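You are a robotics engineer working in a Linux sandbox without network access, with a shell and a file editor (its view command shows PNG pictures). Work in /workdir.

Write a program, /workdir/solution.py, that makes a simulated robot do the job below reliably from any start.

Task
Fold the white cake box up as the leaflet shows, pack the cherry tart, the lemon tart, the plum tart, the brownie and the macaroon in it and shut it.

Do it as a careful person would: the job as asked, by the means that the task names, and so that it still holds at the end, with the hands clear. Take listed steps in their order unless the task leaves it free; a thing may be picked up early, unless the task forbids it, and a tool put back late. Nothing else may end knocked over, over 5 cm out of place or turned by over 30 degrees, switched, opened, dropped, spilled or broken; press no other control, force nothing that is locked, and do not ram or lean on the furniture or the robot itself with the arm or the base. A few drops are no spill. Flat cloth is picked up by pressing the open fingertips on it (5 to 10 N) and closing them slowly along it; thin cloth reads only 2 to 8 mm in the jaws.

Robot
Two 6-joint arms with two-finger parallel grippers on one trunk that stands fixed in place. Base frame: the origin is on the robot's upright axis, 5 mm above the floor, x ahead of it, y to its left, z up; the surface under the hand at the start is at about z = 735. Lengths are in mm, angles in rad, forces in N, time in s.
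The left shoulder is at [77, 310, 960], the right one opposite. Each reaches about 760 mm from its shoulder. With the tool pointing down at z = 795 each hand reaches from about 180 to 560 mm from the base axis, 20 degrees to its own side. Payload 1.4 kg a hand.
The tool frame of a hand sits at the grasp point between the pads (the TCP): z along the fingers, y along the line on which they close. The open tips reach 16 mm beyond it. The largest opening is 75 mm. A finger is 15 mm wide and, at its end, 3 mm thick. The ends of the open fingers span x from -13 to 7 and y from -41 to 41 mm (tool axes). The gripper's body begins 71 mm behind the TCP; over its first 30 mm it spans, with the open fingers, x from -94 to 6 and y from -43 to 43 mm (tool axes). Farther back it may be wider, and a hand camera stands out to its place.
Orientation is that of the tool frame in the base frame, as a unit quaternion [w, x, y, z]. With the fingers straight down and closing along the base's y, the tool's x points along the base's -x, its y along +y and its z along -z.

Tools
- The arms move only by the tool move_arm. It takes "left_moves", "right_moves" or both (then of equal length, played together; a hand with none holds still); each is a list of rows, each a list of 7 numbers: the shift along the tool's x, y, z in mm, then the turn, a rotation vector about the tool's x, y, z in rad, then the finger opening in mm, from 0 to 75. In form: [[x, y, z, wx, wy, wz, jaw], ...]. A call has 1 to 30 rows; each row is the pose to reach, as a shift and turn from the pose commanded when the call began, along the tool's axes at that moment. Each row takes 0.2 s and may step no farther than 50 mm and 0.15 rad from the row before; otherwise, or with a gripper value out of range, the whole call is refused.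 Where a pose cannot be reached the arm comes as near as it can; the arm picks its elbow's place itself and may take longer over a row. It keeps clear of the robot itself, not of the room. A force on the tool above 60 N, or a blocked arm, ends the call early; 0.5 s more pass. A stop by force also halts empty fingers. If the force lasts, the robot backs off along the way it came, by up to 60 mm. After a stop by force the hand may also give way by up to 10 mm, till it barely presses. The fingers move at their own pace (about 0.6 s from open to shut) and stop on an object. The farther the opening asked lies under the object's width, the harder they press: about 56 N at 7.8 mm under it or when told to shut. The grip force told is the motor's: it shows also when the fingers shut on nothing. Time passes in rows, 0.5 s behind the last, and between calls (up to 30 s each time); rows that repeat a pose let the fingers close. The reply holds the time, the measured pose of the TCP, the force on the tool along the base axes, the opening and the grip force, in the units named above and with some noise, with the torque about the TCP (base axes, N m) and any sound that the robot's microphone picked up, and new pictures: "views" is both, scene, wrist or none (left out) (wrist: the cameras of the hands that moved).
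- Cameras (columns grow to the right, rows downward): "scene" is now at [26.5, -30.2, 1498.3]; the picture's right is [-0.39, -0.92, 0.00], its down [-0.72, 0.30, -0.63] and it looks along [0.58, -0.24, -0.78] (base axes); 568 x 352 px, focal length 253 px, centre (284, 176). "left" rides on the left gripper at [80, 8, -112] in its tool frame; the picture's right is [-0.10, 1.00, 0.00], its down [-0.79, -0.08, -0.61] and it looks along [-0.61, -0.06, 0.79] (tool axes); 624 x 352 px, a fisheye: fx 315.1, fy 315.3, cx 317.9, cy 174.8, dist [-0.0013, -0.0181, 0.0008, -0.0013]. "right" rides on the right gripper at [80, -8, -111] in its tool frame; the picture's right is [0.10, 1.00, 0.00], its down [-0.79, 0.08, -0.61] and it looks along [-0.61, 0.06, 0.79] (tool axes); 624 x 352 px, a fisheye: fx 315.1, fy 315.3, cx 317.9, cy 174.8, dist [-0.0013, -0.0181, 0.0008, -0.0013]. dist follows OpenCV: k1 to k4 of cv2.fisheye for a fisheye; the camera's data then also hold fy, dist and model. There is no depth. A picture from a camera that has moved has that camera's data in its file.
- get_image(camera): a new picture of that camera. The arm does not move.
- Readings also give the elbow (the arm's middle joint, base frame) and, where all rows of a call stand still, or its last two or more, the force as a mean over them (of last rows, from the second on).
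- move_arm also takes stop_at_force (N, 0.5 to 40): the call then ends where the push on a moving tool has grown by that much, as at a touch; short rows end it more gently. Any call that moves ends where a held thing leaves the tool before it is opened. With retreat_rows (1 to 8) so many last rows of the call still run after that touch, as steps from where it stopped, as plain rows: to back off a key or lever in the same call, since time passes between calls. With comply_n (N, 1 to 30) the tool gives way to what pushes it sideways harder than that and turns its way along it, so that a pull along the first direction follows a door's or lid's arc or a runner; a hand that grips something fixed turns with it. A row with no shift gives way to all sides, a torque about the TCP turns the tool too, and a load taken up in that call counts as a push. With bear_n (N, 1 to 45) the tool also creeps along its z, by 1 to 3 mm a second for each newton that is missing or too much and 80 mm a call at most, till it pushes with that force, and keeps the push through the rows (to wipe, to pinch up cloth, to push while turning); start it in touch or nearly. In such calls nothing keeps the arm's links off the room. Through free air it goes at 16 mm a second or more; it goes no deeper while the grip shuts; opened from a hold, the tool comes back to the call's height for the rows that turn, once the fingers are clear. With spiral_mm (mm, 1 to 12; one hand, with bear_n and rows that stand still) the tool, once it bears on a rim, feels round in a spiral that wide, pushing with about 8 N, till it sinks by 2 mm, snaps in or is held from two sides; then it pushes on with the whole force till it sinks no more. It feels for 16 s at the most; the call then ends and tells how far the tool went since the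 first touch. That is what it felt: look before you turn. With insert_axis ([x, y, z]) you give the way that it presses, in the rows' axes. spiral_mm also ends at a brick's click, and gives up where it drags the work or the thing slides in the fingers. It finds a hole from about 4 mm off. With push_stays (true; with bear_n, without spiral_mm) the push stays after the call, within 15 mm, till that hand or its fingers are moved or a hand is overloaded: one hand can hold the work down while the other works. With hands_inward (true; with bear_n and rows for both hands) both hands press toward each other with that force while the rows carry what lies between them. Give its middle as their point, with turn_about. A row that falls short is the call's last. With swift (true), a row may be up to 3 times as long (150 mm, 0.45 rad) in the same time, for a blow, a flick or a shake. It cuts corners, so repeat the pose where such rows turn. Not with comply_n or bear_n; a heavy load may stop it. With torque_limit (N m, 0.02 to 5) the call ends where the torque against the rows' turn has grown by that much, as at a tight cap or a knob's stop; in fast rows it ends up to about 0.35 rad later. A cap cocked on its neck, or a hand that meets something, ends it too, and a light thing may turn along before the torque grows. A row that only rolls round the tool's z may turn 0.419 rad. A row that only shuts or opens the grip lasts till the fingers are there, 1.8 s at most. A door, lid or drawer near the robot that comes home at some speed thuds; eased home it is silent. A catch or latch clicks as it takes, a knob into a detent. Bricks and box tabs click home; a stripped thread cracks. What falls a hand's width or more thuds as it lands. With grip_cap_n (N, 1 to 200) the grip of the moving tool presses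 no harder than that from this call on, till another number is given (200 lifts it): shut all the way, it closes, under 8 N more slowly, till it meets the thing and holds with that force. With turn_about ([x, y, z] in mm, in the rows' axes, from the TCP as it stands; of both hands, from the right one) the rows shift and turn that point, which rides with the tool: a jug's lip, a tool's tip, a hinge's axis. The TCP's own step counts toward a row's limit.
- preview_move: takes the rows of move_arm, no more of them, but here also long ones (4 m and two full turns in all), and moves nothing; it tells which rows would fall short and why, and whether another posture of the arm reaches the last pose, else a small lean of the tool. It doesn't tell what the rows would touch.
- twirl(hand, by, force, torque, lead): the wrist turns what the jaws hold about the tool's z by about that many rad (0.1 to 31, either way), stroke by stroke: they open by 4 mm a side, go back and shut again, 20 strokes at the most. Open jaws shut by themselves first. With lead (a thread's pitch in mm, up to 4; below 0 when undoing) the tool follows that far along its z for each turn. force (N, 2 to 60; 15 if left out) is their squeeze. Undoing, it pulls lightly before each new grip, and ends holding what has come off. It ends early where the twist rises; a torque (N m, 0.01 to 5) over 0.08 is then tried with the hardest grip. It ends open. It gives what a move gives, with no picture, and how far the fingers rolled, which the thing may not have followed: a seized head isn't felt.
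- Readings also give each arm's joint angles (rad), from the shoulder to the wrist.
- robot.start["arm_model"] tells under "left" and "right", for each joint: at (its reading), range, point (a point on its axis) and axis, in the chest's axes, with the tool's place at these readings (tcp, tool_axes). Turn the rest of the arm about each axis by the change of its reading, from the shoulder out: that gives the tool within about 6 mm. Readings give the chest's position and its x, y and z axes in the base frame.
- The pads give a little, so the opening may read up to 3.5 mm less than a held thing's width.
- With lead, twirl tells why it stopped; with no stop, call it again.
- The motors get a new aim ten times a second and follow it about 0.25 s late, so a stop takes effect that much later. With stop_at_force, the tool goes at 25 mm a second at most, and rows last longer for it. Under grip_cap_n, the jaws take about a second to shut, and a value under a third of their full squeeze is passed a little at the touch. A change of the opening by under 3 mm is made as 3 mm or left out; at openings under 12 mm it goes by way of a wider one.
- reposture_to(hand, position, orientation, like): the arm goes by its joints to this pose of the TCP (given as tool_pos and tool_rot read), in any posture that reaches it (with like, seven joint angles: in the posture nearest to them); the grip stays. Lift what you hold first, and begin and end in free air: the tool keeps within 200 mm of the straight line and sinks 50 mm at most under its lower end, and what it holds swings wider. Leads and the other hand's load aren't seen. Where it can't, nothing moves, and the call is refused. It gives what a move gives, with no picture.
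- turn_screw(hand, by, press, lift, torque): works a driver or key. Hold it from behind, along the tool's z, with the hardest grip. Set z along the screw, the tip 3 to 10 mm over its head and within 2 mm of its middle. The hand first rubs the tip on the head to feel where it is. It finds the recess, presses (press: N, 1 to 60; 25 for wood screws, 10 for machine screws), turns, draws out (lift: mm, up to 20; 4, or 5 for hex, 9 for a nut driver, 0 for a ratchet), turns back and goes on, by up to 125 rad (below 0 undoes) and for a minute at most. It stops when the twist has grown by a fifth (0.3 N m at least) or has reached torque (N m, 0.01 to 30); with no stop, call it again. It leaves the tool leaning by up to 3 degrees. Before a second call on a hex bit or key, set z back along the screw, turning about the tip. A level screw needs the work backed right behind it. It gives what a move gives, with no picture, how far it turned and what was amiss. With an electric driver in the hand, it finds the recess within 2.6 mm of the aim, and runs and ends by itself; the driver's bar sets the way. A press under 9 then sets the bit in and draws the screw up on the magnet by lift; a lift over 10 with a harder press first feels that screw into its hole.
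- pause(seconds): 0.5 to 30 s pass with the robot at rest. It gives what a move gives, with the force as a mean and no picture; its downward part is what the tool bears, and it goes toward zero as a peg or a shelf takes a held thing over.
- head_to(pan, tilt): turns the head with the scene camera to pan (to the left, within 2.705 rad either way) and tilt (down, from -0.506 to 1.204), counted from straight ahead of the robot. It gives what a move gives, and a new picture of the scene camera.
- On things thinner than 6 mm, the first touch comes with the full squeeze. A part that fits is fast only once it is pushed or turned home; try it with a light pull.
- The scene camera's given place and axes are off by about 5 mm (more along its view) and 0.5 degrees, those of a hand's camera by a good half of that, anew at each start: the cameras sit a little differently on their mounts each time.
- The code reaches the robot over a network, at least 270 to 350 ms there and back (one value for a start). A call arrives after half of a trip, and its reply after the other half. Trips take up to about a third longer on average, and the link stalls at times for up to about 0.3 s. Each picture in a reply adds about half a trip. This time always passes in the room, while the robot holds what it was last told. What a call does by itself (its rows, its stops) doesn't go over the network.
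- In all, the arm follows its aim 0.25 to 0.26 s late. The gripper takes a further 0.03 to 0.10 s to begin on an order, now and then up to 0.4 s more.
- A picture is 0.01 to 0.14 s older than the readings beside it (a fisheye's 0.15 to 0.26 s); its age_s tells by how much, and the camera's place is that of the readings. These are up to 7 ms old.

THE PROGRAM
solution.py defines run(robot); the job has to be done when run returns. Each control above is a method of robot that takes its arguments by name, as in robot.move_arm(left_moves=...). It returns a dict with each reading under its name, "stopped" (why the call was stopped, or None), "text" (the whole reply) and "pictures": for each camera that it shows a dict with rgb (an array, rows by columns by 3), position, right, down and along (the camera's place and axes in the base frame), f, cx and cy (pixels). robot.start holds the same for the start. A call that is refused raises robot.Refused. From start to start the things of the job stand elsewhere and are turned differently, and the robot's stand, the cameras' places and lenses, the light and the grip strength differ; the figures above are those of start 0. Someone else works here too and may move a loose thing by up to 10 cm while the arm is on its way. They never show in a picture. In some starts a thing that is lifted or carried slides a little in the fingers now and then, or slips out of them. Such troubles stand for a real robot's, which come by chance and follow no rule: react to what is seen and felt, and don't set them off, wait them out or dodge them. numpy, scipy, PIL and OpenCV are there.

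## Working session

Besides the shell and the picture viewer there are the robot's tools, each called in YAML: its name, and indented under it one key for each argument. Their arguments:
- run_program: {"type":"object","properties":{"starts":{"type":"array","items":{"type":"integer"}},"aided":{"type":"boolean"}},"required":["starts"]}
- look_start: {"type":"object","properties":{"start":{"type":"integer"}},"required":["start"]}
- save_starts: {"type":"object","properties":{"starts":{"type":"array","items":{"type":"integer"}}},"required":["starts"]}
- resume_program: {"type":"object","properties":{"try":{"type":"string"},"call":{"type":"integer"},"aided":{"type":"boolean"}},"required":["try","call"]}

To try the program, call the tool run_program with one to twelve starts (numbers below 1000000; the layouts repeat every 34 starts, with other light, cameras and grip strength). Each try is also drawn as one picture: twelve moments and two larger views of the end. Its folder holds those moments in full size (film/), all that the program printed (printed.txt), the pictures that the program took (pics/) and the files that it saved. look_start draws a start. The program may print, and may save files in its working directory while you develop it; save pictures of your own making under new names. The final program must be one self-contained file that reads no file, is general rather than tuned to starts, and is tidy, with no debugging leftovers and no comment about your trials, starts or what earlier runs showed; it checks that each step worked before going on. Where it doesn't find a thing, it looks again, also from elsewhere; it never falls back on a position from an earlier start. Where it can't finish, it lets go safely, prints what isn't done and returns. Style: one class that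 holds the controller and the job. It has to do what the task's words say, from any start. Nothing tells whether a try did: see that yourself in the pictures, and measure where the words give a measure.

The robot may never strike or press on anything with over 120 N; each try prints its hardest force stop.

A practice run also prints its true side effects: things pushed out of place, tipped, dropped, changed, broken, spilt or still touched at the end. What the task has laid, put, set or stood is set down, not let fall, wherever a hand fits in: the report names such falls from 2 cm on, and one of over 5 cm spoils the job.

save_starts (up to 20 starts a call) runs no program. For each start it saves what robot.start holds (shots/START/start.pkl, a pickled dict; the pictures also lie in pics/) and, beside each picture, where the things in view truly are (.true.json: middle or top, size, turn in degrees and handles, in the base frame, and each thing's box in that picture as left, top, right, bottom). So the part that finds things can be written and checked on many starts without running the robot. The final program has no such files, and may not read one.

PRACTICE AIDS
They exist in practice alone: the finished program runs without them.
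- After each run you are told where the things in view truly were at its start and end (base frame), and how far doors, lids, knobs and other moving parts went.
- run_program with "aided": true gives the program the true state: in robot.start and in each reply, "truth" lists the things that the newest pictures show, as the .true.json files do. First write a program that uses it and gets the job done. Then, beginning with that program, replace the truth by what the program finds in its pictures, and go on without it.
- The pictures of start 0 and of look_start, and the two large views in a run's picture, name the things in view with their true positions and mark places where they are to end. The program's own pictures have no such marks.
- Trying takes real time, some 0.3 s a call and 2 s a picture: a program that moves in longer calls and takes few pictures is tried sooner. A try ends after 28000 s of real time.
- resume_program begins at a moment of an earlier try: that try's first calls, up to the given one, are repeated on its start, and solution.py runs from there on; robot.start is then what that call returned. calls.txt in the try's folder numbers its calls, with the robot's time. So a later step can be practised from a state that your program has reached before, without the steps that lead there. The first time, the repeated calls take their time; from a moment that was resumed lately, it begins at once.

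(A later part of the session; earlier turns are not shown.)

```bash
cd /workdir; cat dev/p1_arm.py
```

```text
class CakeBoxPacker:
    def __init__(self, robot):
        self.robot = robot
        self.reading = dict(robot.start)
        self.chest = np.array([0, 0, robot.start['chest position'][2]])
        self.mount = {hand: np.zeros(3) for hand in HANDS}
        self.x = np.zeros(35 + len(NAMES))
        offsets = [.015, .025, .025, .035, .035, .05]
        self.P = np.diag(np.r_[[300, 300, 12, .001, .001, 2], offsets, SLACK_SD, offsets, SLACK_SD,
                               [5, 5, 7, .009, .009, .009], [.01] * (len(NAMES) - 1)] ** 2)
        self.x[[*PLACE, 2]] = *WORKPLACE, 740.
        self.aim, self.goal = {}, {}
        for hand in HANDS:
            self.aim[hand], self.goal[hand] = self.joints(hand), Way(self.tool(hand), 75.)
        self.rims = self.rim_points()
        self.skin = self.skin_points()
        self.hulls = [ConvexHull(part).equations for part in [FINGER] + BODY]
        self.scenery = {}
        self.table = self.free = np.full(GRID.shape[:2], 100, np.float32)
        self.calibrated, self.adrift = set(), set()
        self.board = np.zeros(GRID.shape[:2], bool)
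        self.white, self.loose, self.packed = {}, {}, {}
        self.clicks = self.failures = 0
        self.slippery = False

    # ------------------------------------------------------------------ kinematics

    def forward(self, hand, q):
        """The tool's pose at these joint angles, the Jacobian, and a point on each joint's axis."""
        R, t = np.eye(3), self.chest
        points, axes = np.empty((6, 3)), np.empty((6, 3))
        for i in range(6):
            points[i], axes[i] = R @ AXIS_POINTS[i] + t, R @ AXES[i]
            R = R @ rotation(AXES[i] * q[i])
            t = points[i] - R @ AXIS_POINTS[i]
        mirror = MIRROR[hand]
        tool = mirror @ pose(R, t) @ TOOL @ mirror
        points, axes = apply(mirror, points), apply(mirror, axes) * mirror[1, 1]
        return tool, np.vstack([np.cross(axes, tool[:3, 3] - points).T, axes.T]), points

    def solve(self, hand, target, leeway=0.):
        """The joint readings that truly put the tool at the target; None if there are none."""
        M = MIRROR[hand] @ nudged(target, -self.x[SLACK[hand]]) @ MIRROR[hand] @ inverse(TOOL)
        wrist = apply(M, AXIS_POINTS[5]) - self.chest - AXIS_POINTS[0]
        swing = np.arctan2(wrist[1], wrist[0])
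        R = rotation(-swing * UP) @ M[:3, :3]
        pitch, bend, roll = np.arctan2(R[0, 1], R[2, 1]), np.arccos(np.clip(R[1, 1], -1, 1)), np.arctan2(R[1, 0], -R[1, 2])
        pitch = (pitch + np.pi / 2) % (2 * np.pi) - np.pi / 2
        out, up = np.hypot(*wrist[:2]) - 20 - 74 * np.sin(pitch), wrist[2] - 74 * np.cos(pitch)
        upper, fore, kink = 264., np.hypot(60, 245), np.arctan2(60, 245)
        cosine = (out ** 2 + up ** 2 - upper ** 2 - fore ** 2) / (2 * upper * fore)
        if abs(cosine) > 1:
            return None
        elbow = np.arccos(cosine)
        shoulder = np.arctan2(out, up) - np.arctan2(fore * np.sin(elbow), upper + fore * cosine)
        q = np.array([swing, shoulder, elbow + kink, pitch - shoulder - elbow - kink, bend, roll]) - self.x[OFFSETS[hand]]
        return q if np.all((q > SPAN[0] - leeway) & (q < SPAN[1] + leeway)) else None

    def joints(self, hand):
        return np.delete(self.reading[hand + '_joint angles'], 2)

    def read_tool(self, hand):
        return pose(self.forward(hand, self.joints(hand))[0][:3, :3], self.reading[hand + '_tool_pos'])

    def tool(self, hand, x=None):
        """Where the tool truly is, as far as the filter knows."""
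        x = self.x if x is None else x
        q = self.joints(hand)
        bent = gap(self.forward(hand, q)[0], self.forward(hand, q + x[OFFSETS[hand]])[0])
        return nudged(nudged(self.read_tool(hand), bent), x[SLACK[hand]])

    # ------------------------------------------------------------------ motion

    def call(self, name, **arguments):
        before = {hand: self.read_tool(hand) for hand in HANDS}
        reply = getattr(self.robot, name)(**arguments)
        self.reading.update(reply)
        self.clicks += sum(line.count('click') for line in reply['text'].splitlines() if line.startswith('heard'))
        for hand in HANDS:
            moved = gap(before[hand], self.read_tool(hand))
            keep = np.exp(-np.linalg.norm(moved[:3]) / 200 - np.linalg.norm(moved[3:]))
            part = SLACK[hand]
            self.x[part] *= keep
            self.P[part] *= keep
            self.P[:, part] *= keep
            self.P[part, part] += np.diag((1 - keep ** 2) * SLACK_SD ** 2)
        return reply

    def rows(self, hand, ways, speed):
        """Waypoints cut into steps of one row each."""
        rows, here = [], self.goal[hand]
        for way in ways:
            way = way._replace(jaw=here.jaw if way.jaw is None else way.jaw)
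            twist, stride = gap(here.pose, way.pose), .2 * (way.speed or speed)
            count = int(np.ceil(max(np.linalg.norm(twist[:3]) / min(stride, 40), np.abs(way.push - here.push)[:3].max() / 8,
                                    np.linalg.norm(twist[3:]) / min(.12, stride / 120), 1)))
            rows += [Way(nudged(here.pose, twist * share), way.jaw, here.push + (way.push - here.push) * share)
                     for share in np.arange(1, count + 1) / count]
            here = way
        return rows

    def give(self, hand, q, push):
        """How far the soft joints give under a push."""
        return push @ self.forward(hand, q)[1] / STIFFNESS if push.any() else np.zeros(6)

    def sprung(self, hand, q, push):
        """The command under which the joints rest at q and exert the push, or as much of it as they may."""
        give = self.give(hand, q, push)
        return q + give * MOST_GIVE / max(MOST_GIVE, *np.abs(give))

    def aims(self, hand, rows):
        """The joint angles to command for the rows, each joint led by its friction."""
        aims, at, lead = [], self.joints(hand), 0.
        for row in rows:
            q = self.solve(hand, row.pose, leeway=.1)
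            if q is None:
                raise Trouble(f'the {hand} arm cannot reach a pose')
            want = np.clip((q - at) / .003, -1, 1)
            lead = np.where(np.abs(want) > .1, want, .6 * lead)
            at = np.clip(at, q + (lead - 1) * JOINT_LAG, q + (lead + 1) * JOINT_LAG)
            aims.append(self.sprung(hand, q, row.push) + lead * JOINT_LAG)
        return np.clip(aims, SPAN[0] + .004, SPAN[1] - .004)

    def move(self, speed=200., hold=0, views=None, grip=None, slips=4, **ways):
        """Takes one or both hands through their waypoints, and holds the last for some rows.

        The robot stops when the card slides out of a grip; the move is then taken up again, so many times at most.
        """
        rows = {hand: self.rows(hand, way, speed) for hand, way in ways.items()}
        count = max(map(len, rows.values())) + hold
        rows = {hand: own + own[-1:] * (count - len(own)) for hand, own in rows.items()}
        aims = {hand: np.vstack([self.aim[hand], self.aims(hand, own)]) for hand, own in rows.items()}
        poses = {hand: [self.forward(hand, q)[0] for q in own] for hand, own in aims.items()}
        places = [0.]
        for k in range(count):
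            size = np.max([np.linalg.norm(gap(own[k], own[k + 1]).reshape(2, 3), axis=1) / [48, .144] for own in poses.values()])
            places += list(np.linspace(k, k + 1, int(size) + 2)[1:])
        for first in range(1, len(places), 30):
            part = places[first:first + 30]
            arguments = {'views': views} if views and part[-1] == count else {}
            if grip:
                arguments['grip_cap_n'] = grip
            sent = {hand: np.transpose([np.interp(part, range(count + 1), own) for own in aims[hand].T]) for hand in rows}
            for hand in rows:
                back = inverse(self.forward(hand, self.aim[hand])[0])
                moves = [back @ self.forward(hand, q)[0] for q in sent[hand]]
                arguments[hand + '_moves'] = [[*map(float, M[:3, 3]), *map(float, rotvec(M[:3, :3])),
                                               float(rows[hand][int(np.ceil(place)) - 1].jaw)] for M, place in zip(moves, part)]
            reply = self.call('move_arm', **arguments)
            for hand in rows:
                self.aim[hand], self.goal[hand] = sent[hand][-1], rows[hand][int(np.ceil(part[-1])) - 1]
            if reply['stopped'] or 'out of reach' in reply['text']:
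                rest = {hand: [way] for hand, way in self.goal.items() if way.push.any()}
                for hand in HANDS if reply['stopped'] else rows:
                    self.aim[hand], self.goal[hand] = self.joints(hand), Way(self.tool(hand), self.goal[hand].jaw)
                    self.adrift.add(hand)
                slip = re.search(r'row (\d+).*left the tool', reply['stopped'] or '')
                if not (slip and slips):
                    raise Trouble(f"a move ended early ({reply['stopped'] or 'out of reach'})")
                done = min(int(part[int(slip[1]) - 1]), count - 1)
                return self.move(speed, 0, views, grip, slips - 1, **rest | {hand: own[done:] for hand, own in rows.items()})
        return reply

    # ------------------------------------------------------------------ keeping clear

    @staticmethod
    def skin_points():
        """Points all over the flat blank, for each panel."""
        skin = {}
        for name, (_, _, _, outline) in PANELS.items():
            low, high = np.min(outline, 0) + .5, np.max(outline, 0) - .5
            grid = np.stack(np.meshgrid(*(np.linspace(a, b, int((b - a) / 11) + 2) for a, b in zip(low, high))), -1)
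            grid = grid.reshape(-1, 2)[inside(outline, grid.reshape(-1, 2))]
            skin[name] = np.c_[grid, np.full(len(grid), CARD / 2)]
        return skin

    def box_points(self, x=None):
        box = self.box(x)
        return np.vstack([apply(box @ M, self.skin[name]) for name, M in self.panel_poses(x).items()])

    def arm_points(self, hand, way=None):
        """Points all over a hand and points along its arm's links: as they are now, or at a waypoint."""
        q = self.joints(hand) if way is None else self.solve(hand, way.pose, leeway=.1)
        tool, _, joints = self.forward(hand, q + self.x[OFFSETS[hand]])
        finger = FILLED[0] + [0, (way or self.goal[hand]).jaw / 2, 0]
        return (apply(tool, np.vstack([finger, finger * [1, -1, 1], *FILLED[1:]])),
                np.linspace(joints[1:4], joints[2:5], 6).reshape(-1, 3))

    def off_trunk(self, hand, way):
        """How far from the trunk the hand is commanded at a waypoint."""
        q = self.solve(hand, way.pose, leeway=.1)
        if q is None:
            return -1000.
        x, y, z = (apply(self.forward(hand, self.sprung(hand, q, way.push))[0], np.vstack(self.hand_parts(way.jaw))) - self.chest).T
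        return np.max([x - 178, np.minimum(z + 50, x - 110), np.abs(y) - 470], 0).min()

    def clearance(self, hand, way, points, other=None):
        """How far a hand and its arm stay from the points, the trunk and the other arm (at a waypoint, if given)."""
        to_trunk = self.off_trunk(hand, way)
        if to_trunk < -100:
            return to_trunk
        other_parts, other_links = self.arm_points(OTHER[hand], other)
        local = apply(inverse(way.pose), np.vstack([points, other_parts]))
        local = local[np.abs(local - [0, 0, -87]).max(1) < 170]
        finger = np.c_[local[:, 0], np.abs(local[:, 1]) - way.jaw / 2, local[:, 2]]
        room = [(own @ hull[:, :3].T + hull[:, 3]).max(1).min(initial=60)
                for own, hull in zip([finger] + [local] * len(BODY), self.hulls)]
        parts, links = self.arm_points(hand, way)
        high = points[points[:, 2] > links[:, 2].min() - 110]
        room += [cdist(links, high).min(initial=110) - 50, cdist(links, other_links).min() - 100,
                 cdist(links, other_parts).min() - 55, cdist(parts, other_links).min() - 55]
        return min(to_trunk, *room)

    def ease(self, hand, way):
        """How far a waypoint lies inside the arm's reach, roughly in mm."""
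        q = self.solve(hand, way.pose)
        if q is None:
            return -1000.
        both = np.array([q, self.sprung(hand, q, way.push)])
        to_stretch = 516 * (1 - np.cos((both[:, 2].min() - .24) / 2))
        to_stops = np.minimum(both - SPAN[0], SPAN[1] - both) - [.03, .03, .03, .03, .08, .03]
        return min(1.5 * (to_stretch - 2), 300 * to_stops.min(), 23 + 130 * (MOST_GIVE - np.abs(self.give(hand, q, way.push)).max()))

    def room(self, hand, ways, points, other=None):
        """The least ease and clearance along waypoints, and table under the fingertips where they press down.

        The other hand is taken to be parked, or at the waypoint given.
        """
        least = 1000.
        for way in ways:
            least = min(least, self.ease(hand, way))
            if way.push[2] < -10:
                tips = apply(way.pose, TIP + np.outer([-.5, .5], [0, way.jaw, 0]))
                least = min(least, sample(self.table, cells(tips)[None]).min())
            if least < 0:
                return least
        for way in ways:
            least = min(least, self.clearance(hand, way, points, other or PARKED[OTHER[hand]]))
            if least < 0:
                break
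        return least

    def roomiest(self, options, room):
        """The first option with ample room (a later one after failures), else the one with the most: its room and itself."""
        best, ample = (-1000., None), 0
        for option in options:
            own = room(option)
            if own > min(best[0], AMPLE):
                best = (own, option)
            ample += own > AMPLE
            if ample > self.failures:
                break
        return best

    def obstacles(self, box=True):
        points = np.vstack([np.zeros((0, 3)), *self.scenery.values(), *([self.box_points(), self.contents()] if box else [])])
        return points[points[:, 2] > self.x[2] + 6]

    def lifted(self, hand, M, height):
        """The pose raised, and drawn in towards the shoulder as far as its reach needs."""
        inward = unit((SHOULDER[hand] - M[:3, 3]) * [1, 1, 0])
        for shift in (0, 1, -1, 2, -2, 3, 4, 6):
            raised = pose(p=height * (UP + shift * inward / 8)) @ M
            if not height or self.ease(hand, Way(raised)) > 0:
                return raised
        return None

    def route(self, hand, target, jaw):
        """Waypoints up, across and down to the target that keep as clear of everything as can be."""
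        here, points, routes = self.goal[hand], self.obstacles(), []
        for level in self.x[2] + np.array([45, 90, 140, 200, 260, 320]):
            ends = [self.lifted(hand, M, max(0., level - M[2, 3])) for M in (here.pose, target)]
            a, b = (None if M is None else self.solve(hand, M, leeway=.1) for M in ends)
            if a is None or b is None:
                continue
            across = [Way(nudged(self.forward(hand, q + self.x[OFFSETS[hand]])[0], self.x[SLACK[hand]]), jaw)
                      for q in np.linspace(a, b, int(np.abs(b - a).max() / .08) + 2)]
            lowest = min(apply(way.pose, np.vstack(self.hand_parts(jaw)))[:, 2].min() for way in across) - self.x[2]
            room = min(lowest, *(self.clearance(hand, way, points) for way in across))
            routes.append((room, [Way(ends[0], here.jaw), *across[1:], Way(target, jaw, speed=120)]))
            if room > 18:
                break
        room, ways = max(routes, key=lambda route: route[0], default=(-1, None))
        if room < 0:
            raise Trouble(f'there is no clear way for the {hand} hand')
        return ways

    def travel(self, hand, target, jaw=None, **options):
        jaw = self.goal[hand].jaw if jaw is None else jaw
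        return self.move(**{hand: self.route(hand, target, jaw)}, **options)

    def park(self, *hands):
        """Takes hands out of the way. After a stop, which shifts an arm's command, that is set anew."""
        for hand in hands:
            if np.abs(gap(self.goal[hand].pose, PARKED[hand].pose)).max() > .01:
                self.travel(hand, PARKED[hand].pose, 75., grip=200)
            if hand in self.adrift:
                tool = self.forward(hand, self.aim[hand])[0]
                self.call('reposture_to', hand=hand, position=tool[:3, 3].tolist(), like=np.insert(self.aim[hand], 2, 0).tolist(),
                          orientation=np.roll(Rotation.from_matrix(tool[:3, :3]).as_quat(), 1).tolist())
                self.adrift.remove(hand)

    @staticmethod
    def downward(hand, point, roll=0., lean=0.):
        """Axes of a hand over a point: its camera turned by roll from the shoulder's side, its fingers leaning away."""
        out = unit((point - SHOULDER[hand]) * [1, 1, 0])
        across = np.cross(UP, out)
        return about(across, -lean) @ about(UP, roll) @ np.array([-out, across, -UP]).T

    def vantage(self, hand, point, distance, rolls=(0, 40, -40, 80, -80)):
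        """A clear pose from which the hand's camera sees the point, just above the fingertips."""
        points = self.obstacles()
        for lean in (0, 15, -15, 30, 45, 58):
            for roll in rolls:
                R = self.downward(hand, point, roll, lean)
                M = pose(R, point - R @ ([80, 0, -112] + distance * unit([-.52, 0, 1])))
                if self.room(hand, [Way(M, 75.)], points) > 12:
                    return M
        raise Trouble(f'the {hand} camera cannot be brought to look at a place')
```

```bash
cd /workdir; cat dev/p6_pack.py; cat dev/p8_job.py
```

```text
    # ------------------------------------------------------------------ finding the pastries

    def learn_white(self, view):
        """Notes the colour in which a camera shows the empty floor of the box."""
        floor = apply(self.box(), self.skin['floor'])[None, :, :2]
        rgb, shown = self.from_above(view, floor, self.x[2] + CARD)
        if shown.mean() > .3:
            self.white.setdefault(view[0], np.median(rgb[shown], 0))

    def looks(self, view, kind):
        """For each pixel its colour, and how much that is like a pastry's: from -1 to 1, and 0 where it is hidden."""
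        name, picture, _, mask = view
        red, green, blue = np.log((cv2.GaussianBlur(picture['rgb'].astype(np.float32), (0, 0), .7) + 8) / (self.white[name] + 8)).T
        colour = np.array([red - green, green - blue, (red + green + blue) / 3]).T
        odds = {each: (1 + (((colour - mean) / spread) ** 2).sum(2) / 12) ** -7.5 / np.prod(spread)
                for each, (mean, spread) in COLOURS.items()}
        likeness = ((2 * odds[kind] + sum(odds[each] for each in IN_GLARE.get(kind, ()))) / (sum(odds.values()) + .02) - 1) * (1 - mask)
        return np.dstack([colour, np.pad(likeness[1:-1, 1:-1], 1)]).astype(np.float32)

    def spot(self, view, kind, places):
        """How well a pastry shows at the best of the places (x, y, z, yaw), and that place made exact."""
        looks, camera = self.looks(view, kind), self.camera(*view[:2])

        def pixels(points):
            return project(view[1], apply(inverse(camera), points))

        def merits(spots, near):
            face = PASTRIES[kind].face @ about(UP, near[3]).T
            rim = face[ConvexHull(pixels(near[:3] + face), qhull_options='QJ').vertices]
            rim, middle = finer([*rim, rim[0]], 32 // len(rim) or 1)[1:], (rim.max(0) + rim.min(0)) / 2
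            rings = np.array([sample(looks, pixels(spots[:, None] + middle + scale * (rim - middle)))
                              for scale in (.35, .7, .86, .95, 1.05, 1.14, 1.3, 1.6)])
            patch = (rings[:4, ..., 3] - rings[4:, ..., 3]).mean((0, 2)) / 2
            edge = np.linalg.norm((rings[3] - rings[4]) * [2, 2, 1, 0], axis=2)
            return patch * (.6 + .8 * (edge / (edge + .5)).mean(1))

        likeness = sample(cv2.blur(looks[..., 3], (5, 5)), pixels(places[None, :, :3] + PASTRIES[kind].face.mean(0)))[0]
        places = places[np.argsort(-likeness)[:1500]]
        best = places[merits(places[:, :3], np.median(places[:30], 0)).argmax()]
        axes = np.array([[1, 0, 0], [0, 1, 0], 3 * unit(best[:3] + 15 * UP - camera[:3, 3]) * (view[0] != 'scene')])
        level, shifts = best[2], np.array(list(product((0, -1, 1, -2, 2), repeat=3))) @ axes
        for size in (3, 1.5, 1.5, .7):
            spots, trials = best[:3] + size * shifts, []
            for turn in range(-4, 5) if kind == 'brownie' else [0]:
                near = best + [0, 0, 0, 3.5 * size * turn]
                merit = merits(spots, near) - ((spots[:, 2] - level) / 30) ** 2
                trials.append((merit.max(), np.r_[spots[merit.argmax()], near[3]]))
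            merit, best = max(trials, key=lambda trial: trial[0])
        return merit, best

    def contents(self):
        """Points all over the pastries that are in the box."""
        return apply(self.box(), np.vstack([np.zeros((0, 3)), *self.packed.values()]))

    @staticmethod
    def pastry_points(kind, place):
        return apply(pose(about(UP, place[3]), place[:3]), filled(PASTRIES[kind].body))

    def in_box(self, places):
        return np.all(np.abs((places[..., :2] - self.x[:2]) @ self.box()[:2, :2]) < PANELS['floor'][3][1], -1)

    def note_pastry(self, kind, place):
        self.loose.pop(kind, None)
        if self.in_box(place):
            self.packed[kind] = apply(inverse(self.box()), self.pastry_points(kind, place))
        else:
            self.loose[kind] = place

    def find_pastries(self, view):
        """Looks all over the table for the pastries that are not yet known to be in the box."""
        level = self.x[2] + np.where(self.in_box(GRID), CARD, BOARD * self.board)
        places, self.loose = np.dstack([GRID, level, 0 * level])[::2, ::2][self.table[::2, ::2] > 0], {}
        for kind in PASTRIES:
            if kind not in self.packed:
                taken = np.vstack([self.contents(), *(self.pastry_points(*item) for item in self.loose.items())])
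                merit, place = self.spot(view, kind, places[cdist(places[:, :2], taken[::3, :2]).min(1, initial=99) > 12])
                if merit > .17:
                    self.note_pastry(kind, place)

    def find_near(self, hand, reply, kind, place):
        """Finds a pastry exactly in a hand's picture, close to where it should be."""
        places = np.array([[dx, dy, 0, 0] for dx, dy in product(range(-36, 37, 4), repeat=2)]) + place
        merit, found = self.spot(self.views({hand: reply['pictures'][hand]})[0], kind, places)
        if merit < .3 or np.linalg.norm(found[:2] - place[:2]) > 25:
            raise Trouble(f'the {kind} is not where it was')
        self.note_pastry(kind, found)

    # ------------------------------------------------------------------ packing

    @staticmethod
    def gripping(grasp, height, jaw):
        R = about(UP, grasp.heading) @ about([0, 1, 0], -grasp.pitch) @ np.diag([-1., 1, -1])
        point = np.add(grasp[:3], [*polar(-grasp.short, grasp.heading), grasp.waist + grasp.pitch / 12 + height])
        return Way(pose(R, point) @ pose(p=5 * UP - TIP), float(jaw))

    def carrying(self, start, end, jaw):
        """Waypoints that take a held pastry up from one grasp and across to above another."""
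        return [self.gripping(Grasp(*grasp)._replace(z=self.x[2] + CARRY), 0, jaw) for grasp in np.linspace(start, end, 7)]

    @staticmethod
    def grasps(hand, place, step, manner):
        """Grasps at a place (x, y, z, yaw), a step apart in heading; those that point away from the shoulder first."""
        out = place[:3] - SHOULDER[hand]
        natural = np.degrees(np.arctan2(out[1], out[0]))
        turns = np.arange(-180, 180, step) + (place[3] - natural) % step
        return [Grasp(*place[:3], natural + turn, *manner) for turn in sorted(turns, key=abs) if abs(turn) < 110]

    def grasp_room(self, hand, grasp, jaw, points, table):
        """The room for a hand at a pastry. Little has to do, and at a pinch the hand may graze what lies about."""
        ways = [self.gripping(grasp, height, jaw) for height in (0, 25, 55)]
        least = min(apply(ways[0].pose, np.vstack(BODY))[:, 2].min() - table, *(self.ease(hand, way) for way in ways))
        for way in ways:
            if least > -5:
                least = min(least, self.clearance(hand, way, points, PARKED[OTHER[hand]]))
        return 1 + (3.5 if least > 0 else .2) * least

    def berth(self, hand):
        """The next free place in the box: the corners, from the one farthest from the hand's shoulder, then the middle."""
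        berths = apply(self.box(), np.insert(np.array(BERTHS, float), 2, CARD, 1))
        berths[:4] = berths[np.argsort(-np.linalg.norm(berths[:4] - SHOULDER[hand], axis=1))]
        return berths[cdist(berths[:, :2], self.contents()[:, :2]).min(1, initial=27).argmax()]

    def pack_stances(self, kind, hands=HANDS, shift=np.zeros(3)):
        """The hand, its grasp of a pastry where that lies, and its grasp where it sets it down in the box.

        The shift tells how far from where the head saw them the things round the pastry lie for the hand.
        A hand that leans far sees the pastry badly, so that counts as too little room if moving the box could spare it.
        """
        if kind not in self.loose:
            return AMPLE, None
        place, width, chosen, upright = self.loose[kind], PASTRIES[kind].width, {}, []
        board = np.insert(GRID[self.board & (np.linalg.norm(GRID + shift[:2] - place[:2], axis=2) > 60)][::5], 2, self.x[2] + BOARD, 1)
        points = np.vstack([self.scenery['standing'], self.box_points(), self.contents(), board,
                            *(self.pastry_points(*item) for item in self.loose.items() if item[0] != kind)])
        points = points[points[:, 2] > self.x[2] + 6]

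        def room(option):
            hand, (pitch, short) = option
            manner = pitch, short, PASTRIES[kind].waist
            least, start = self.roomiest(self.grasps(hand, place, 90 if kind == 'brownie' else 15, manner),
                                         lambda grasp: self.grasp_room(hand, grasp, width + 24, points + shift, self.x[2] + shift[2]))
            if least < 0:
                return least

            def end_room(end):
                own = self.grasp_room(hand, end, width + 12, points, self.x[2])
                return own if own < 0 else min(own, 3.5 * self.room(hand, self.carrying(start, end, width), points))

            own, end = self.roomiest(self.grasps(hand, np.r_[self.berth(hand), 0], 15, (min(pitch, 48), *manner[1:])), end_room)
            chosen[option] = (hand, start, end)
            upright.append(pitch < 50 and least > 3 * ENOUGH)
            return min(least, own, ENOUGH - 1 if pitch > 50 and any(upright) else own)

        hands = sorted(hands, key=lambda hand: np.linalg.norm(place[:3] - SHOULDER[hand]))
        least, option = self.roomiest([*product(hands, product((25, 35, 15, 44, 5), [0])),
                                       *product(hands, [(52, 0), (59, 0), (59, 6), (59, 11)])], room)
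        return least, chosen.get(option)

    def set_jaws(self, hand, jaw, rows):
        """Moves the jaws with a light grip while the arm stands still."""
        self.goal[hand] = self.goal[hand]._replace(jaw=float(jaw))
        self.call('move_arm', grip_cap_n=2.5, **{hand + '_moves': [[0.] * 6 + [float(jaw)]] * rows})

    def holds(self, hand, force=.6):
        return self.reading[hand + '_gripper_width'] > 18 and self.reading[hand + '_grasp_force'] > force

    def close_on(self, hand, kind, way):
        """Brings the open jaws exactly to a waypoint round a pastry, and shuts them till they just hold it.

        Jaws that shut in one go overshoot, so they close on a brittle pastry step by step. As they make
        no small moves, each step goes by way of a wider opening.
        """
        aim = way.pose
        for _ in range(3):
            self.move(**{hand: [way._replace(pose=aim)]}, speed=80, hold=1)
            error = gap(self.tool(hand), way.pose)[:3]
            if np.linalg.norm(error) < 1.6:
                break
            aim = pose(p=np.clip(.8 * error, -4, 4)) @ aim
            if self.solve(hand, aim) is None:
                break
        if PASTRIES[kind].brittle:
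            for jaw in PASTRIES[kind].width - np.arange(-.5, 9, .4):
                self.set_jaws(hand, jaw + 4.5, 2)
                self.set_jaws(hand, jaw, 4)
                if self.holds(hand, 1.5):
                    break
        else:
            self.set_jaws(hand, 0, 9)
        if not self.holds(hand):
            raise Trouble(f'the jaws did not close on the {kind}')

    def take(self, kind):
        """Looks at a pastry with one hand, from ever closer, and grips it. Returns the hand and the grasps, as pack_stances does."""
        hands, seen = HANDS, self.loose[kind][:3].copy()
        for looks in range(6):
            room, choice = self.pack_stances(kind, hands, self.loose[kind][:3] - seen)
            if room < 0 or choice is None:
                raise Trouble(f'no hand gets at the {kind}')
            hand, start, _ = choice
            at = partial(self.gripping, start, jaw=PASTRIES[kind].width + 24)
            hands, above = [hand], at(max(30 if looks else 50, start.pitch))
            off = np.linalg.norm(gap(self.goal[hand].pose, above.pose) * [1, 1, 1, 40, 40, 40])
            if looks > 1 and off < 6 * looks:
                self.move(**{hand: [above]}, speed=80)
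                self.close_on(hand, kind, at(0))
                return choice
            self.calibrate(hand)
            self.park(OTHER[hand])
            reply = self.move(**{hand: [above] if off < 45 else self.route(hand, above.pose, above.jaw)}, hold=2, views='wrist')
            self.find_near(hand, reply, kind, np.r_[self.loose[kind][:2], seen[2], self.loose[kind][3]])
        raise Trouble(f'the {kind} keeps moving')

    def set_down(self, hand, kind, grasp):
        at, jaw = partial(self.gripping, grasp), self.goal[hand].jaw
        self.move(**{hand: [self.carrying(grasp, grasp, jaw)[0], at(10, jaw), at(-2, jaw)._replace(speed=25)]}, speed=80, hold=1)
        jaw = PASTRIES[kind].width + 12
        return self.move(**{hand: [at(0, jaw)] * 6 + [at(40, jaw), at(52, 70)]}, speed=80, hold=2, views='wrist')

    def pack(self, kind, _):
        """Takes a pastry from wherever it lies now and sets it down in the box."""
        self.park(*HANDS)
        reply = self.call('get_image', camera='scene')
        self.see(reply)
        self.find_pastries(self.views(reply['pictures'])[0])
        if kind in self.loose:
            hand, start, end = self.take(kind)
            berth, across = apply(inverse(self.box()), end[:3]), self.carrying(start, end, self.goal[hand].jaw)
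            reply = self.move(**{hand: across}, speed=110, hold=2, views='both')
            if not self.holds(hand):
                raise Trouble(f'the {kind} slipped out of the jaws')
            try:
                self.see(reply)
                if np.linalg.norm(apply(self.box(), berth) - end[:3]) > 25:
                    raise Trouble('the box has moved')
            except Trouble:
                self.move(**{hand: across[::-1]}, speed=110)
                self.set_down(hand, kind, start)
                raise
            end = Grasp(*apply(self.box(), berth), *end[3:])
            self.find_near(hand, self.set_down(hand, kind, end), kind, np.array(end[:4]))
        if kind not in self.packed:
            raise Trouble(f'the {kind} is not to be seen')

    # ------------------------------------------------------------------ the job

    def steps(self):
        def flap(what, name):
            return Step(what, [name], partial(self.flap_stance, name), partial(self.fold_flap, name))

        def ear(what, name):
            return Step(f'fold the {what} ear in', [PANELS[name][0], name], partial(self.ear_stances, name), partial(self.fold_ear, name))

        def side(what, pick):
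            return Step(what, ['sideR', 'sideL'], partial(self.side_stance, pick), lambda choice: self.fold_flap(*choice))

        return [side('fold one side up', max), side('fold the other side up', min),
                ear('right back', 'bearR'), ear('left back', 'bearL'), ear('right front', 'fearR'), ear('left front', 'fearL'),
                flap('crease the top of the front wall', 'top'), flap('fold the front wall up', 'front'),
                Step('roll the inner wall over and lock its tabs', ['front', 'inner'], self.roll_stances, self.double_wall),
                flap('fold the right wing in', 'wingR'), flap('fold the left wing in', 'wingL'), flap('fold the flap in', 'flap'),
                Step('fold the back wall up', ['back'], self.raise_stances, self.raise_back),
                Step('bring the box to where it can be shut', [], self.shut_stances, lambda _: None),
                *(Step(f'pack the {kind}', [], partial(self.pack_stances, kind), partial(self.pack, kind)) for kind in PASTRIES),
                Step('shut the lid', ['back', 'lid', 'flap'], self.shut_stances, self.shut)]

    def let_go(self):
        """Takes both hands off the work and parks them. Returns those that could not be parked."""
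        hands = sorted(HANDS, key=lambda each: np.linalg.norm(self.goal[each].push[:3]))
        for hand in hands * 3:
            if hand in hands:
                with suppress(Trouble, self.robot.Refused):
                    self.lift_off(hand)
                    hands.remove(hand)
        return hands

    def look_again(self, creases):
        """Finds how the box is after a failure: from the head while no arm hides it, then from one hand after the other."""
        with suppress(Trouble):
            self.see(self.call('get_image', camera='scene'), *creases)
        for hand in sorted(self.calibrated or ['right'], reverse=self.failures % 2):
            with suppress(Trouble):
                return self.see(self.travel(hand, self.vantage(hand, self.x[:3], 290), 75., hold=2, views='both'), *creases)
            self.park(hand)
        raise Trouble('the box is not seen as it should be')

    def attempt(self, steps):
        """Does the first of the steps, with further tries if it fails. Tells whether it is done."""
        for self.failures in range(4):
            try:
                if self.failures:
                    self.look_again(steps[0].creases)
                steps[0].do(self.make_room(steps))
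                return True
            except (Trouble, self.robot.Refused) as trouble:
                self.failed(steps[0].what, trouble)
        return False

    def failed(self, what, trouble):
        print(f'A try to {what} failed: {trouble}.')
        self.let_go()

    def work(self):
        try:
            self.survey()
        except (Trouble, self.robot.Refused) as trouble:
            print(f'Nothing is done: {trouble}.')
        else:
            try:
                self.draw_board()
            except (Trouble, self.robot.Refused) as trouble:
                self.failed('draw the board nearer', trouble)
            steps = self.steps()
            while steps and self.attempt(steps):
                steps.pop(0)
            print(f'Not done: {", ".join(step.what for step in steps)}.' if steps else 'The box is folded, packed and shut.')
        for hand in self.let_go():
            print(f'The {hand} hand could not be parked.')
```

```bash
cd /workdir; cat dev/p5_plan.py; cat dev/dbg.py; cat dev/fk.sh; cat dev/exp.py
```

```text
    # ------------------------------------------------------------------ moving the box to where the arms reach

    @staticmethod
    def laid(places, points):
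        """Points of the box frame, seen from above, for each place (x, y, yaw) of the box."""
        spots = (places[:, 0] + 1j * places[:, 1])[:, None] + np.exp(1j * places[:, 2:]) * (points[:, 0] + 1j * points[:, 1])
        return np.dstack([spots.real, spots.imag])

    def footing(self, places):
        """For places of the box: how far it keeps from other things, and how far its floor and all of it are on the table."""
        points = apply(inverse(self.box()), self.box_points())[:, :2]
        hull = points[ConvexHull(points).vertices]
        outline = cells(self.laid(places, finer([*hull, hull[0]], 6)))
        floor = cells(self.laid(places, np.array(PANELS['floor'][3])))
        return sample(self.free, outline).min(1), sample(self.table, floor).min(1), sample(self.table, outline).min(1)

    def juts_out(self):
        """Whether the box has slid too far over the table's edge."""
        return self.footing(self.x[None, PLACE])[1][0] < -45

    def slide_path(self, target):
        """Places along the shortest clear way for the box to the target; None if there is none."""
        middle = apply(inverse(self.box()), self.box_points()).mean(0, keepdims=True)
        ends = np.array([self.x[PLACE], target])
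        ends[:, :2] = self.laid(ends, middle)[:, 0]
        turn, paths = wrapped(target[2] - self.x[5]), []
        for by in [turn] + [turn - 2 * np.pi * np.sign(turn)] * int(abs(turn) > 2):
            ends[1, 2] = ends[0, 2] + by
            for dx, dy, share in product(range(-120, 121, 30), range(-120, 121, 30), (.5, .1, .9)):
                via = np.array([*ends[:, :2].mean(0) + [dx, dy], ends[0, 2] + by * share])
                paths.append(finer([ends[0], via, ends[1]], 6 + int(4 * abs(turn))))
        paths = np.array(sorted(paths, key=lambda path: np.linalg.norm(np.diff(path, axis=0) * [1, 1, 150], axis=1).sum()))
        places = paths.reshape(-1, 3)
        places[:, :2] = self.laid(places, -middle)[:, 0]
        free, floor, _ = (part.reshape(len(paths), -1) for part in self.footing(places))
        clear = (free.min(1) > min(free[0, 0] - 1, 12)) & (floor.min(1) > min(floor[0, 0] - 1, -60))
        return places.reshape(paths.shape)[clear.argmax()] if clear.any() else None

    def pinching(self, grip, place, height=18, jaw=0):
        """The jaws round a wall of the box, if that lay at the place."""
        name, stance, tilt = grip
        x = self.x.copy()
        x[PLACE] = place
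        return self.fingertip(self.box(x) @ inverse(self.box()) @ self.crease(name), stance,
                              polar(height, 90 - tilt) + [-3.4 if name == 'front' else 1, 0], tilt, jaw)

    def slide_grip(self, path):
        """The wall, stance and tilt by which the box gets farthest along a path, and that part of the path."""
        points, best = self.obstacles(box=False), (1, None)
        own = self.box_points()
        at_first = np.vstack([points, own[own[:, 2] > self.x[2] + 75], self.contents()])
        walls = [name for name in ('sideR', 'sideL', 'front') if self.angle(name) > 70]
        tilts = (0,) if 'front' in walls else (0, 20)
        for tilt, stance, name in product(tilts, self.stances(('right', 'left'), (0, 35, -35), (0, 15, 28)), walls):
            at = partial(self.pinching, (name, stance, tilt))
            if self.room(stance.hand, [at(path[0], z, 44) for z in (18, 70)], at_first) > 3:
                count = 0
                while count < len(path) and self.room(stance.hand, [at(path[count], z) for z in (18, 70)], points) > 3:
                    count += 1
                best = max(best, (count, (name, stance, tilt)), key=lambda item: item[0])
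                if count == len(path):
                    break
        return best[1], path[:best[0]]

    def slide(self, target):
        """Takes the box by a standing wall and slides it to a place, with new grips as they are needed."""
        for _ in range(6):
            if np.linalg.norm(target[:2] - self.x[:2]) < 8 and abs(wrapped(target[2] - self.x[5])) < .05:
                return
            path = self.slide_path(target)
            grip, path = (None, None) if path is None else self.slide_grip(path)
            if grip is None:
                break
            hand, at = grip[1].hand, partial(self.pinching, grip)
            self.calibrate(hand)
            self.park(OTHER[hand])
            self.hover(hand, lambda: at(self.x[PLACE], 70, 44))
            if np.linalg.norm(path[0, :2] - self.x[:2]) > 10:
                continue
            here, there = self.x[PLACE], path[-1]
            self.move(**{hand: [at(here, 70, 44), at(here, 18, 44), at(here)]}, speed=80, hold=9, grip=25)
            if self.reading[hand + '_gripper_width'] > 14:
                raise Trouble('the jaws did not close on the wall')
            self.move(**{hand: [at(place) for place in path[1:]]}, speed=70, hold=2)
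            self.x[PLACE] = there
            self.see(self.move(**{hand: [at(there, 18, 44)] * 3 + [at(there, 70, 44)]}, speed=80, hold=2, grip=200, views='both'))
        raise Trouble('the box cannot be slid to where the arms reach it')

    def draw(self, spots, shift, points):
        """Presses the tip of a shut hand on one of the spots that spots() gives, draws it along and takes pictures."""
        def ways(option):
            index, hand, lean = option
            spot = spots()[index] + .1 * lean * UP
            R, force = self.downward(hand, spot, lean=lean), -12 * UP

            def at(offset, push=0 * UP):
                return Way(pose(R, spot + offset - R @ TIP), 0., np.r_[push, np.cross(R @ TIP, push)])

            return [at(60 * UP), at(5 * UP), at(-UP)._replace(speed=30), at(0, force), at(0, force + 4 * unit(shift)),
                    at(shift, force + 4 * unit(shift)), at(shift, force), at(shift + 3 * UP), at(shift + 70 * UP)]

        room, option = self.roomiest(product(range(len(spots())), ('right', 'left'), (20, 35, 45)),
                                     lambda each: self.room(each[1], ways(each), points))
        if room < 0:
            raise Trouble('a fingertip has no room to draw a thing nearer')
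        hand = option[1]
        self.calibrate(hand)
        self.park(OTHER[hand])
        self.hover(hand, lambda: ways(option)[0])
        return self.move(**{hand: ways(option)}, speed=60, hold=2, views='both')

    def draw_board(self):
        """Draws the board a little nearer if a pastry on it lies at the very end of both arms' reach."""
        far = any(min(np.linalg.norm((place[:3] - SHOULDER[hand])[:2]) for hand in HANDS) > FAR for place in self.loose.values())
        if far and sample(depth(self.board), cells(self.box_points() - NUDGE)[None]).max() < -8:
            spots = np.insert(GRID[depth(self.board) > 18][::2], 2, self.x[2] + BOARD, 1)
            spots = spots[np.argsort(np.abs(spots[:, 1] - spots[:, 1].mean()) + spots[:, 0] / 2)[:60]]
            pastries = [self.pastry_points(*item) for item in self.loose.items()]
            self.draw(lambda: spots, NUDGE, np.vstack([self.scenery['standing'], *pastries]))
            self.park(*HANDS)
            self.take_stock(self.views(self.call('get_image', camera='scene')['pictures'])[0])

    def drag(self, step):
        """Draws the box under a fingertip to a place near by where the step has room, if there is one."""
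        shifts = np.array([shift for shift in product(range(-120, 121, 15), range(-120, 121, 15), [0]) if any(shift)])
        shifts = shifts[np.argsort(np.linalg.norm(shifts, axis=1) + np.linalg.norm(self.x[PLACE] + shifts - WORKPLACE, axis=1) / 2)]
        places = self.x[PLACE] + shifts
        free, floor, _ = self.footing(np.vstack([places + 10 * unit(shifts), self.x[PLACE]]))
        best, shift = 0, None
        for i in np.flatnonzero((free > min(free[-1] - 1, 12))[:-1] & (floor[:-1] > 15)):
            merit = self.prospects(places[i], [step])
            if merit > best + .03:
                best, shift = merit, shifts[i] + 10 * unit(shifts[i])
            if best > 1.3:
                break
        if shift is not None:
            reply = self.draw(lambda: apply(self.box(), [[0, 60, CARD]]), shift, self.obstacles())
            self.x[PLACE] += shift
            self.loosen(20, 8)
            self.see(reply)

    def prospects(self, place, steps):
        """For how many of the steps in a row there is room to spare with the box at a place; the fraction tells how much."""
        saved, rooms, count = self.x, [], 0
        self.x = saved.copy()
        self.x[PLACE] = place
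        for step in steps:
            rooms.append(step.plan()[0])
            if rooms[-1] < ENOUGH + 5:
                break
            count += 1
        self.x = saved
        return count + min(AMPLE, *rooms[:count or 1]) / AMPLE / 2

    def best_place(self, steps, margin=8):
        """A free place for the box at which the most steps can be done; None if the first can be done nowhere.

        The floor keeps a margin to the table's edge, or juts out a little if it has to.
        """
        shifts = np.array(list(product(range(-75, 136, 15), range(-225, 126, 25), np.radians(range(-40, 41, 8)))))
        places = WORKPLACE + shifts
        free, floor, whole = self.footing(places)
        cost = ((shifts / [30, 60, .22]) ** 2).sum(1) + np.clip(20 - whole, 0, 60) / 12
        places = places[[i for i in np.argsort(cost) if free[i] > 18 and floor[i] > margin]]
        best, few = (0, None), [*places[:24], *places[24:300:8], *places[300::25]]
        for count, place in enumerate([*few, *places[24:]]):
            if best[0] > len(steps) or best[0] > 1 and count >= len(few):
                break
            merit = self.prospects(place, steps)
            if merit > best[0] and self.slide_path(place) is not None:
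                best = (merit, place)
        return best[1] if best[0] > 1 or margin < 0 else self.best_place(steps, -30)

    def make_room(self, steps):
        """Moves the box if the first of the steps lacks room. Returns how the hands stand for that step."""
        room, choice = steps[0].plan()
        if room < ENOUGH or self.juts_out():
            if self.slide_grip([self.x[PLACE]] * 2)[0] is None or self.failures == 2:
                self.drag(steps[0])
            elif (place := self.best_place(steps)) is not None:
                self.slide(place)
            room, choice = steps[0].plan()
        if room < 0:
            raise Trouble('the arms do not reach')
        return choice
import pickle, time, sys, copy, traceback
np.set_printoptions(precision=1,suppress=True,linewidth=220)
TN={'right front ear':'fearR','left front ear':'fearL','right back ear':'bearR','left back ear':'bearL','right side':'sideR','left side':'sideL','front wall':'front','wall top':'top','inner wall':'inner','back wall':'back','lid':'lid','lid flap':'flap','right lid wing':'wingR','left lid wing':'wingL'}
def FAKE(s): return type(s.robot).__name__=='Fake'
def short(c):
    if isinstance(c,Stance): return f'{c.hand[0]}{c.flip:+d}/{c.along:.0f}/{c.pitch}'
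    if callable(c): return c.__name__[:5]
    if isinstance(c,(tuple,list)): return '('+' '.join(map(short,c))+')'
    return f'{c:.0f}' if isinstance(c,float) else str(c)
class Dev(CakeBoxPacker):
    def __init__(s,robot):
        s.log=[]; s.truth={}; s.tt={}; s.ncall=0; s.lines=[]; s.left=None
        super().__init__(robot)
        if 'STATE' in globals():
            import base64,zlib; st=pickle.loads(zlib.decompress(base64.b64decode(STATE))); s.__dict__.update(st); s.goal={h:Way(*g) for h,g in s.goal.items()}; s.reading.update(robot.start if not FAKE(s) else {})
        s.rims=s.rim_points(s.clicks>1); s.note(robot.start); s.log.append(('start',robot.start,None))
    def say(s,*a):
        s.lines.append(f'{s.ncall:3d} '+' '.join(map(str,a)))
    def state(s):
        d={k:copy.deepcopy(v) if k not in('table','free','scenery','board') else v for k,v in s.__dict__.items() if k not in('robot','log','rims','skin','hulls','goal','reading','lines') and not callable(v)}
        d['goal']={h:tuple(g) for h,g in s.goal.items()}; d['reading']={k:v for k,v in s.reading.items() if k not in('pictures','truth','text')}; return d
    def note(s,r):
        for t in r.get('truth',[]):
            n=t['name'].replace('white cake box ',''); n=TN.get(n,n); s.truth[n]=t; s.tt[n]=s.ncall
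    def call(s,name,**a):
        pre=s.state(); r=super().call(name,**a); s.ncall+=1; s.note(r)
        stack=[f.name for f in traceback.extract_stack()[:-1] if f.name not in('move','call','travel','<lambda>')]
        s.log.append((name,r,dict(pre=pre,n=s.ncall,args=a,tag='/'.join(stack[-3:]))))
        for l in r['text'].split('\n'):
            if ('reach' in l or 'heard' in l) and not r['stopped']: s.say('!!',l[:150],stack[-1])
        if r['stopped']: s.say('!!',r['stopped'][:75],stack[-1])
        return r
    def errors(s):
        b=s.truth.get('white cake box'); out=''
        if s.tt.get('white cake box')==s.ncall:
            e=s.x[:3]+[0,0,1.5]-b['centre']; y=np.degrees(wrapped(s.x[5]-np.radians(b['yaw'])))
            if abs(e).max()>4.5 or abs(y)>1.5 or b['tilt']: out+=f" ERR box{e} {y:.1f} t{b['tilt']}"
        for n in NAMES[1:]:
            if s.tt.get(n)==s.ncall and abs(s.truth[n]['now']-s.angle(n))>(5 if n not in('top','inner') else 8): out+=f" ERR {n} {s.angle(n):.0f}/{s.truth[n]['now']:.0f}"
        return out
    def see(s,reply,*changed,**kw):
        if FAKE(s):
            if s.angle('inner')>70: s.clicks=2
            if changed in(('back','lid'),('lid',)): s.loosen(back=(88,1),lid=(93,1))
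            if changed==('lid','flap') and s.angle('lid')>70: s.loosen(flap=(90,1))
            return np.ones((2,len(NAMES)))*30
        s.log[-1][2]['see']=(s.x.copy(),s.P.copy(),changed,dict(s.mount)); was=s.x[PLACE]
        t=super().see(reply,*changed,**kw); d=s.x[PLACE]-was; d[2]=np.degrees(d[2]); e=s.errors(); q=t[0].sum()/t[1].sum()
        if changed or e or q<.72 or abs(d).max()>5: s.say('  see',f'{q:.2f}',*(f'{n}={s.angle(n):.0f}' for n in changed),f'moved {d}' if abs(d).max()>3 else '',e)
        return t
    def bend(s,name,st,*a):
        r=super().bend(name,st,*a); s.say(f"  bend {name} plan {r[0]:.0f} jaw {s.goal[st.hand].jaw:.0f} w {s.reading[st.hand+'_gripper_width']:.0f} g {s.reading[st.hand+'_grasp_force']}"); return r
    def prise(s,name,st,*a):
        r=super().prise(name,st,*a); s.say(f"  bend {name} plan {r[0]:.0f} lift {s.reading[st.hand+'_gripper_width']:.0f} {s.reading[st.hand+'_grasp_force']}"); return r
    def unbend(s,h,*a):
        d=np.linalg.norm(gap(s.tool(h),s.goal[h].pose)[:2]); d>15 and s.say(f'  drift {d:.0f}'); return super().unbend(h,*a)
    def level_on(s,h,make,axis):
        n=len(s.log); t=super().level_on(h,make,axis); s.say(f'  level {t:.1f} P{-make(0).push[2]:.0f}',','.join(f"{10*axis@r[h+'_moment']:.0f}" for _,r,_ in s.log[n:])); return t
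    def find_fingertips(s,h,p):
        ok=super().find_fingertips(h,p); s.say('  tips',h,ok,s.mount[h]); return ok
    def make_room(s,steps):
        s.left=len(steps); t=time.process_time(); c=super().make_room(steps); s.say(steps[0].what.upper(),short(c),f'room {steps[0].plan()[0]:.0f} cpu {time.process_time()-t:.0f}'); return c
    def slide(s,target):
        s.say('SLIDE',s.x[PLACE]*[1,1,57.3],'->',target*[1,1,57.3]); super().slide(target)
    def drag(s,step):
        a=s.x[PLACE]; super().drag(step); s.say('DRAG',a*[1,1,57.3],'->',s.x[PLACE]*[1,1,57.3])
    def draw_board(s):
        if s.left: return
        a=GRID[s.board].mean(0); n=s.ncall; super().draw_board(); s.ncall>n and s.say('BOARD',a,'->',GRID[s.board].mean(0))
    def close_on(s,h,kind,way):
        n=s.ncall; super().close_on(h,kind,way); s.say('  grip',s.ncall-n,f'{s.goal[h].jaw:.1f}',s.reading[h+'_gripper_width'],s.reading[h+'_grasp_force'])
    def slide_grip(s,path):
        g,p=super().slide_grip(path); len(path)>2 and s.say('  grip',short(g),len(p),'of',len(path)); return g,p
    def failed(s,step,t):
        s.say('FAIL',str(t)[:110],[f'{f.name}:{f.lineno}' for f in traceback.extract_tb(t.__traceback__)][1:]); s.let_go()
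    def note_pastry(s,kind,place):
        super().note_pastry(kind,place); t=s.truth.get(kind)
        if t and s.tt[kind]==s.ncall and not FAKE(s) and s.ncall>8:
            e=place-[*t['centre'][:2],t['foot_top_z'][0],t['yaw']]; e[3]=(e[3]+45)%90-45 if kind=='brownie' else 0
            if abs(e[:3]).max()>18 or traceback.extract_stack()[-2].name=='find_near': s.say('  ',kind,'in' if kind in s.packed else 'at',place[:2].round(),'err',e.round(),'tilt',t['tilt'])
    def find_near(s,hand,reply,kind,place):
        if FAKE(s): return s.note_pastry(kind,place)
        super().find_near(hand,reply,kind,place)
    def find_pastries(s,view):
        if not(FAKE(s) and s.ncall>4): super().find_pastries(view)
    def survey(s):
        if 'STATE' not in globals(): super().survey()
    def steps(s): return super().steps()[-(s.left or 99):]
    def overlay(s,name,pic,x=None,k=2):
        x=s.x if x is None else x; mask=s.hidden(name,pic)
        im=cv2.resize(pic['rgb'],None,fx=k,fy=k,interpolation=cv2.INTER_CUBIC)
        cs,_=cv2.findContours(cv2.resize(mask.astype(np.uint8),None,fx=k,fy=k),cv2.RETR_LIST,cv2.CHAIN_APPROX_NONE); cv2.drawContours(im,cs,-1,(0,0,255),1)
        idx,P,uv,n,w=s.view_of_rims(name,pic,mask,x)
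        if len(idx):
            way,st=s.edges_near(s.whiteness(pic),mask,uv,n,3)
            for p,g in zip(uv,(st>.2)&(abs(way)<1.5)): cv2.circle(im,tuple(int(v) for v in (p+.5)*k),1,(0,255,0) if g else (255,0,0),-1)
        return im
    def save(s):
        open('notes.txt','w').write('\n'.join(s.lines)+'\n')
        if not FAKE(s): s.log.append(('end',{},dict(pre=s.state(),n=s.ncall+1))); pickle.dump(s.log,open('log.pkl','wb'))
def run(robot):
    s=getattr(robot,'Dev',Dev)(robot) if type(robot).__name__=='Fake' else Dev(robot)
    try: exp(s)
    except Exception as e: s.say('EXC',repr(e),[f'{f.name}:{f.lineno}' for f in traceback.extract_tb(e.__traceback__)][2:])
    s.say('END t',round(s.reading['t']),'cpu',round(time.process_time())); s.save(); return s
WATCH=('front','top','inner','fearR','fearL','sideR','sideL')
def rep(s,h,cr,*names):
    if FAKE(s) or not s.truth: return
    F=inverse(s.crease(cr)); T=F@s.tool(h); r=s.reading; w=r[h+'_gripper_width']; j=w/2+1.2
    s.say(sorted(apply(T,TIP+[[0,j,0],[0,-j,0]])[:,1:].round().astype(int).tolist()),round(np.degrees(np.arctan2(T[1,2],-T[2,2]))),'F',(F[:3,:3]@r[h+'_ft_force']).round(),'w',w,'g',r[h+'_grasp_force'],[round(s.truth[k]['now']) if s.tt.get(k)==s.ncall else '-' for k in names],s.truth['white cake box']['centre'],s.truth['white cake box']['tilt'],tab(s) if 'inner' in names else '')
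def tab(s):
    a=np.radians(np.cumsum([s.truth[k]['now'] for k in WATCH[:3]])); L=np.array([41.2,6.8,41.7]); return f'tab {-86.5-L@np.cos(a):.1f}/{1.5+L@np.sin(a):.1f}'
#!/bin/bash
# compact fake runs, two at a time
cd /workdir; export OMP_NUM_THREADS=1 OPENBLAS_NUM_THREADS=1
printf '%s\n' "$@" | xargs -P2 -I{} sh -c 'python3 dev/fake.py {} > /tmp/fk_{}.txt 2>&1'
for n in "$@"; do echo "== $n: $(grep -E 'SLIDE|BOARD|EXC|FAIL|END|Error|DRAG' /tmp/fk_$n.txt | sed 's/  */ /g' | tr '\n' ';' | cut -c1-${W:-420})"; done
def exp(s): s.work()
```

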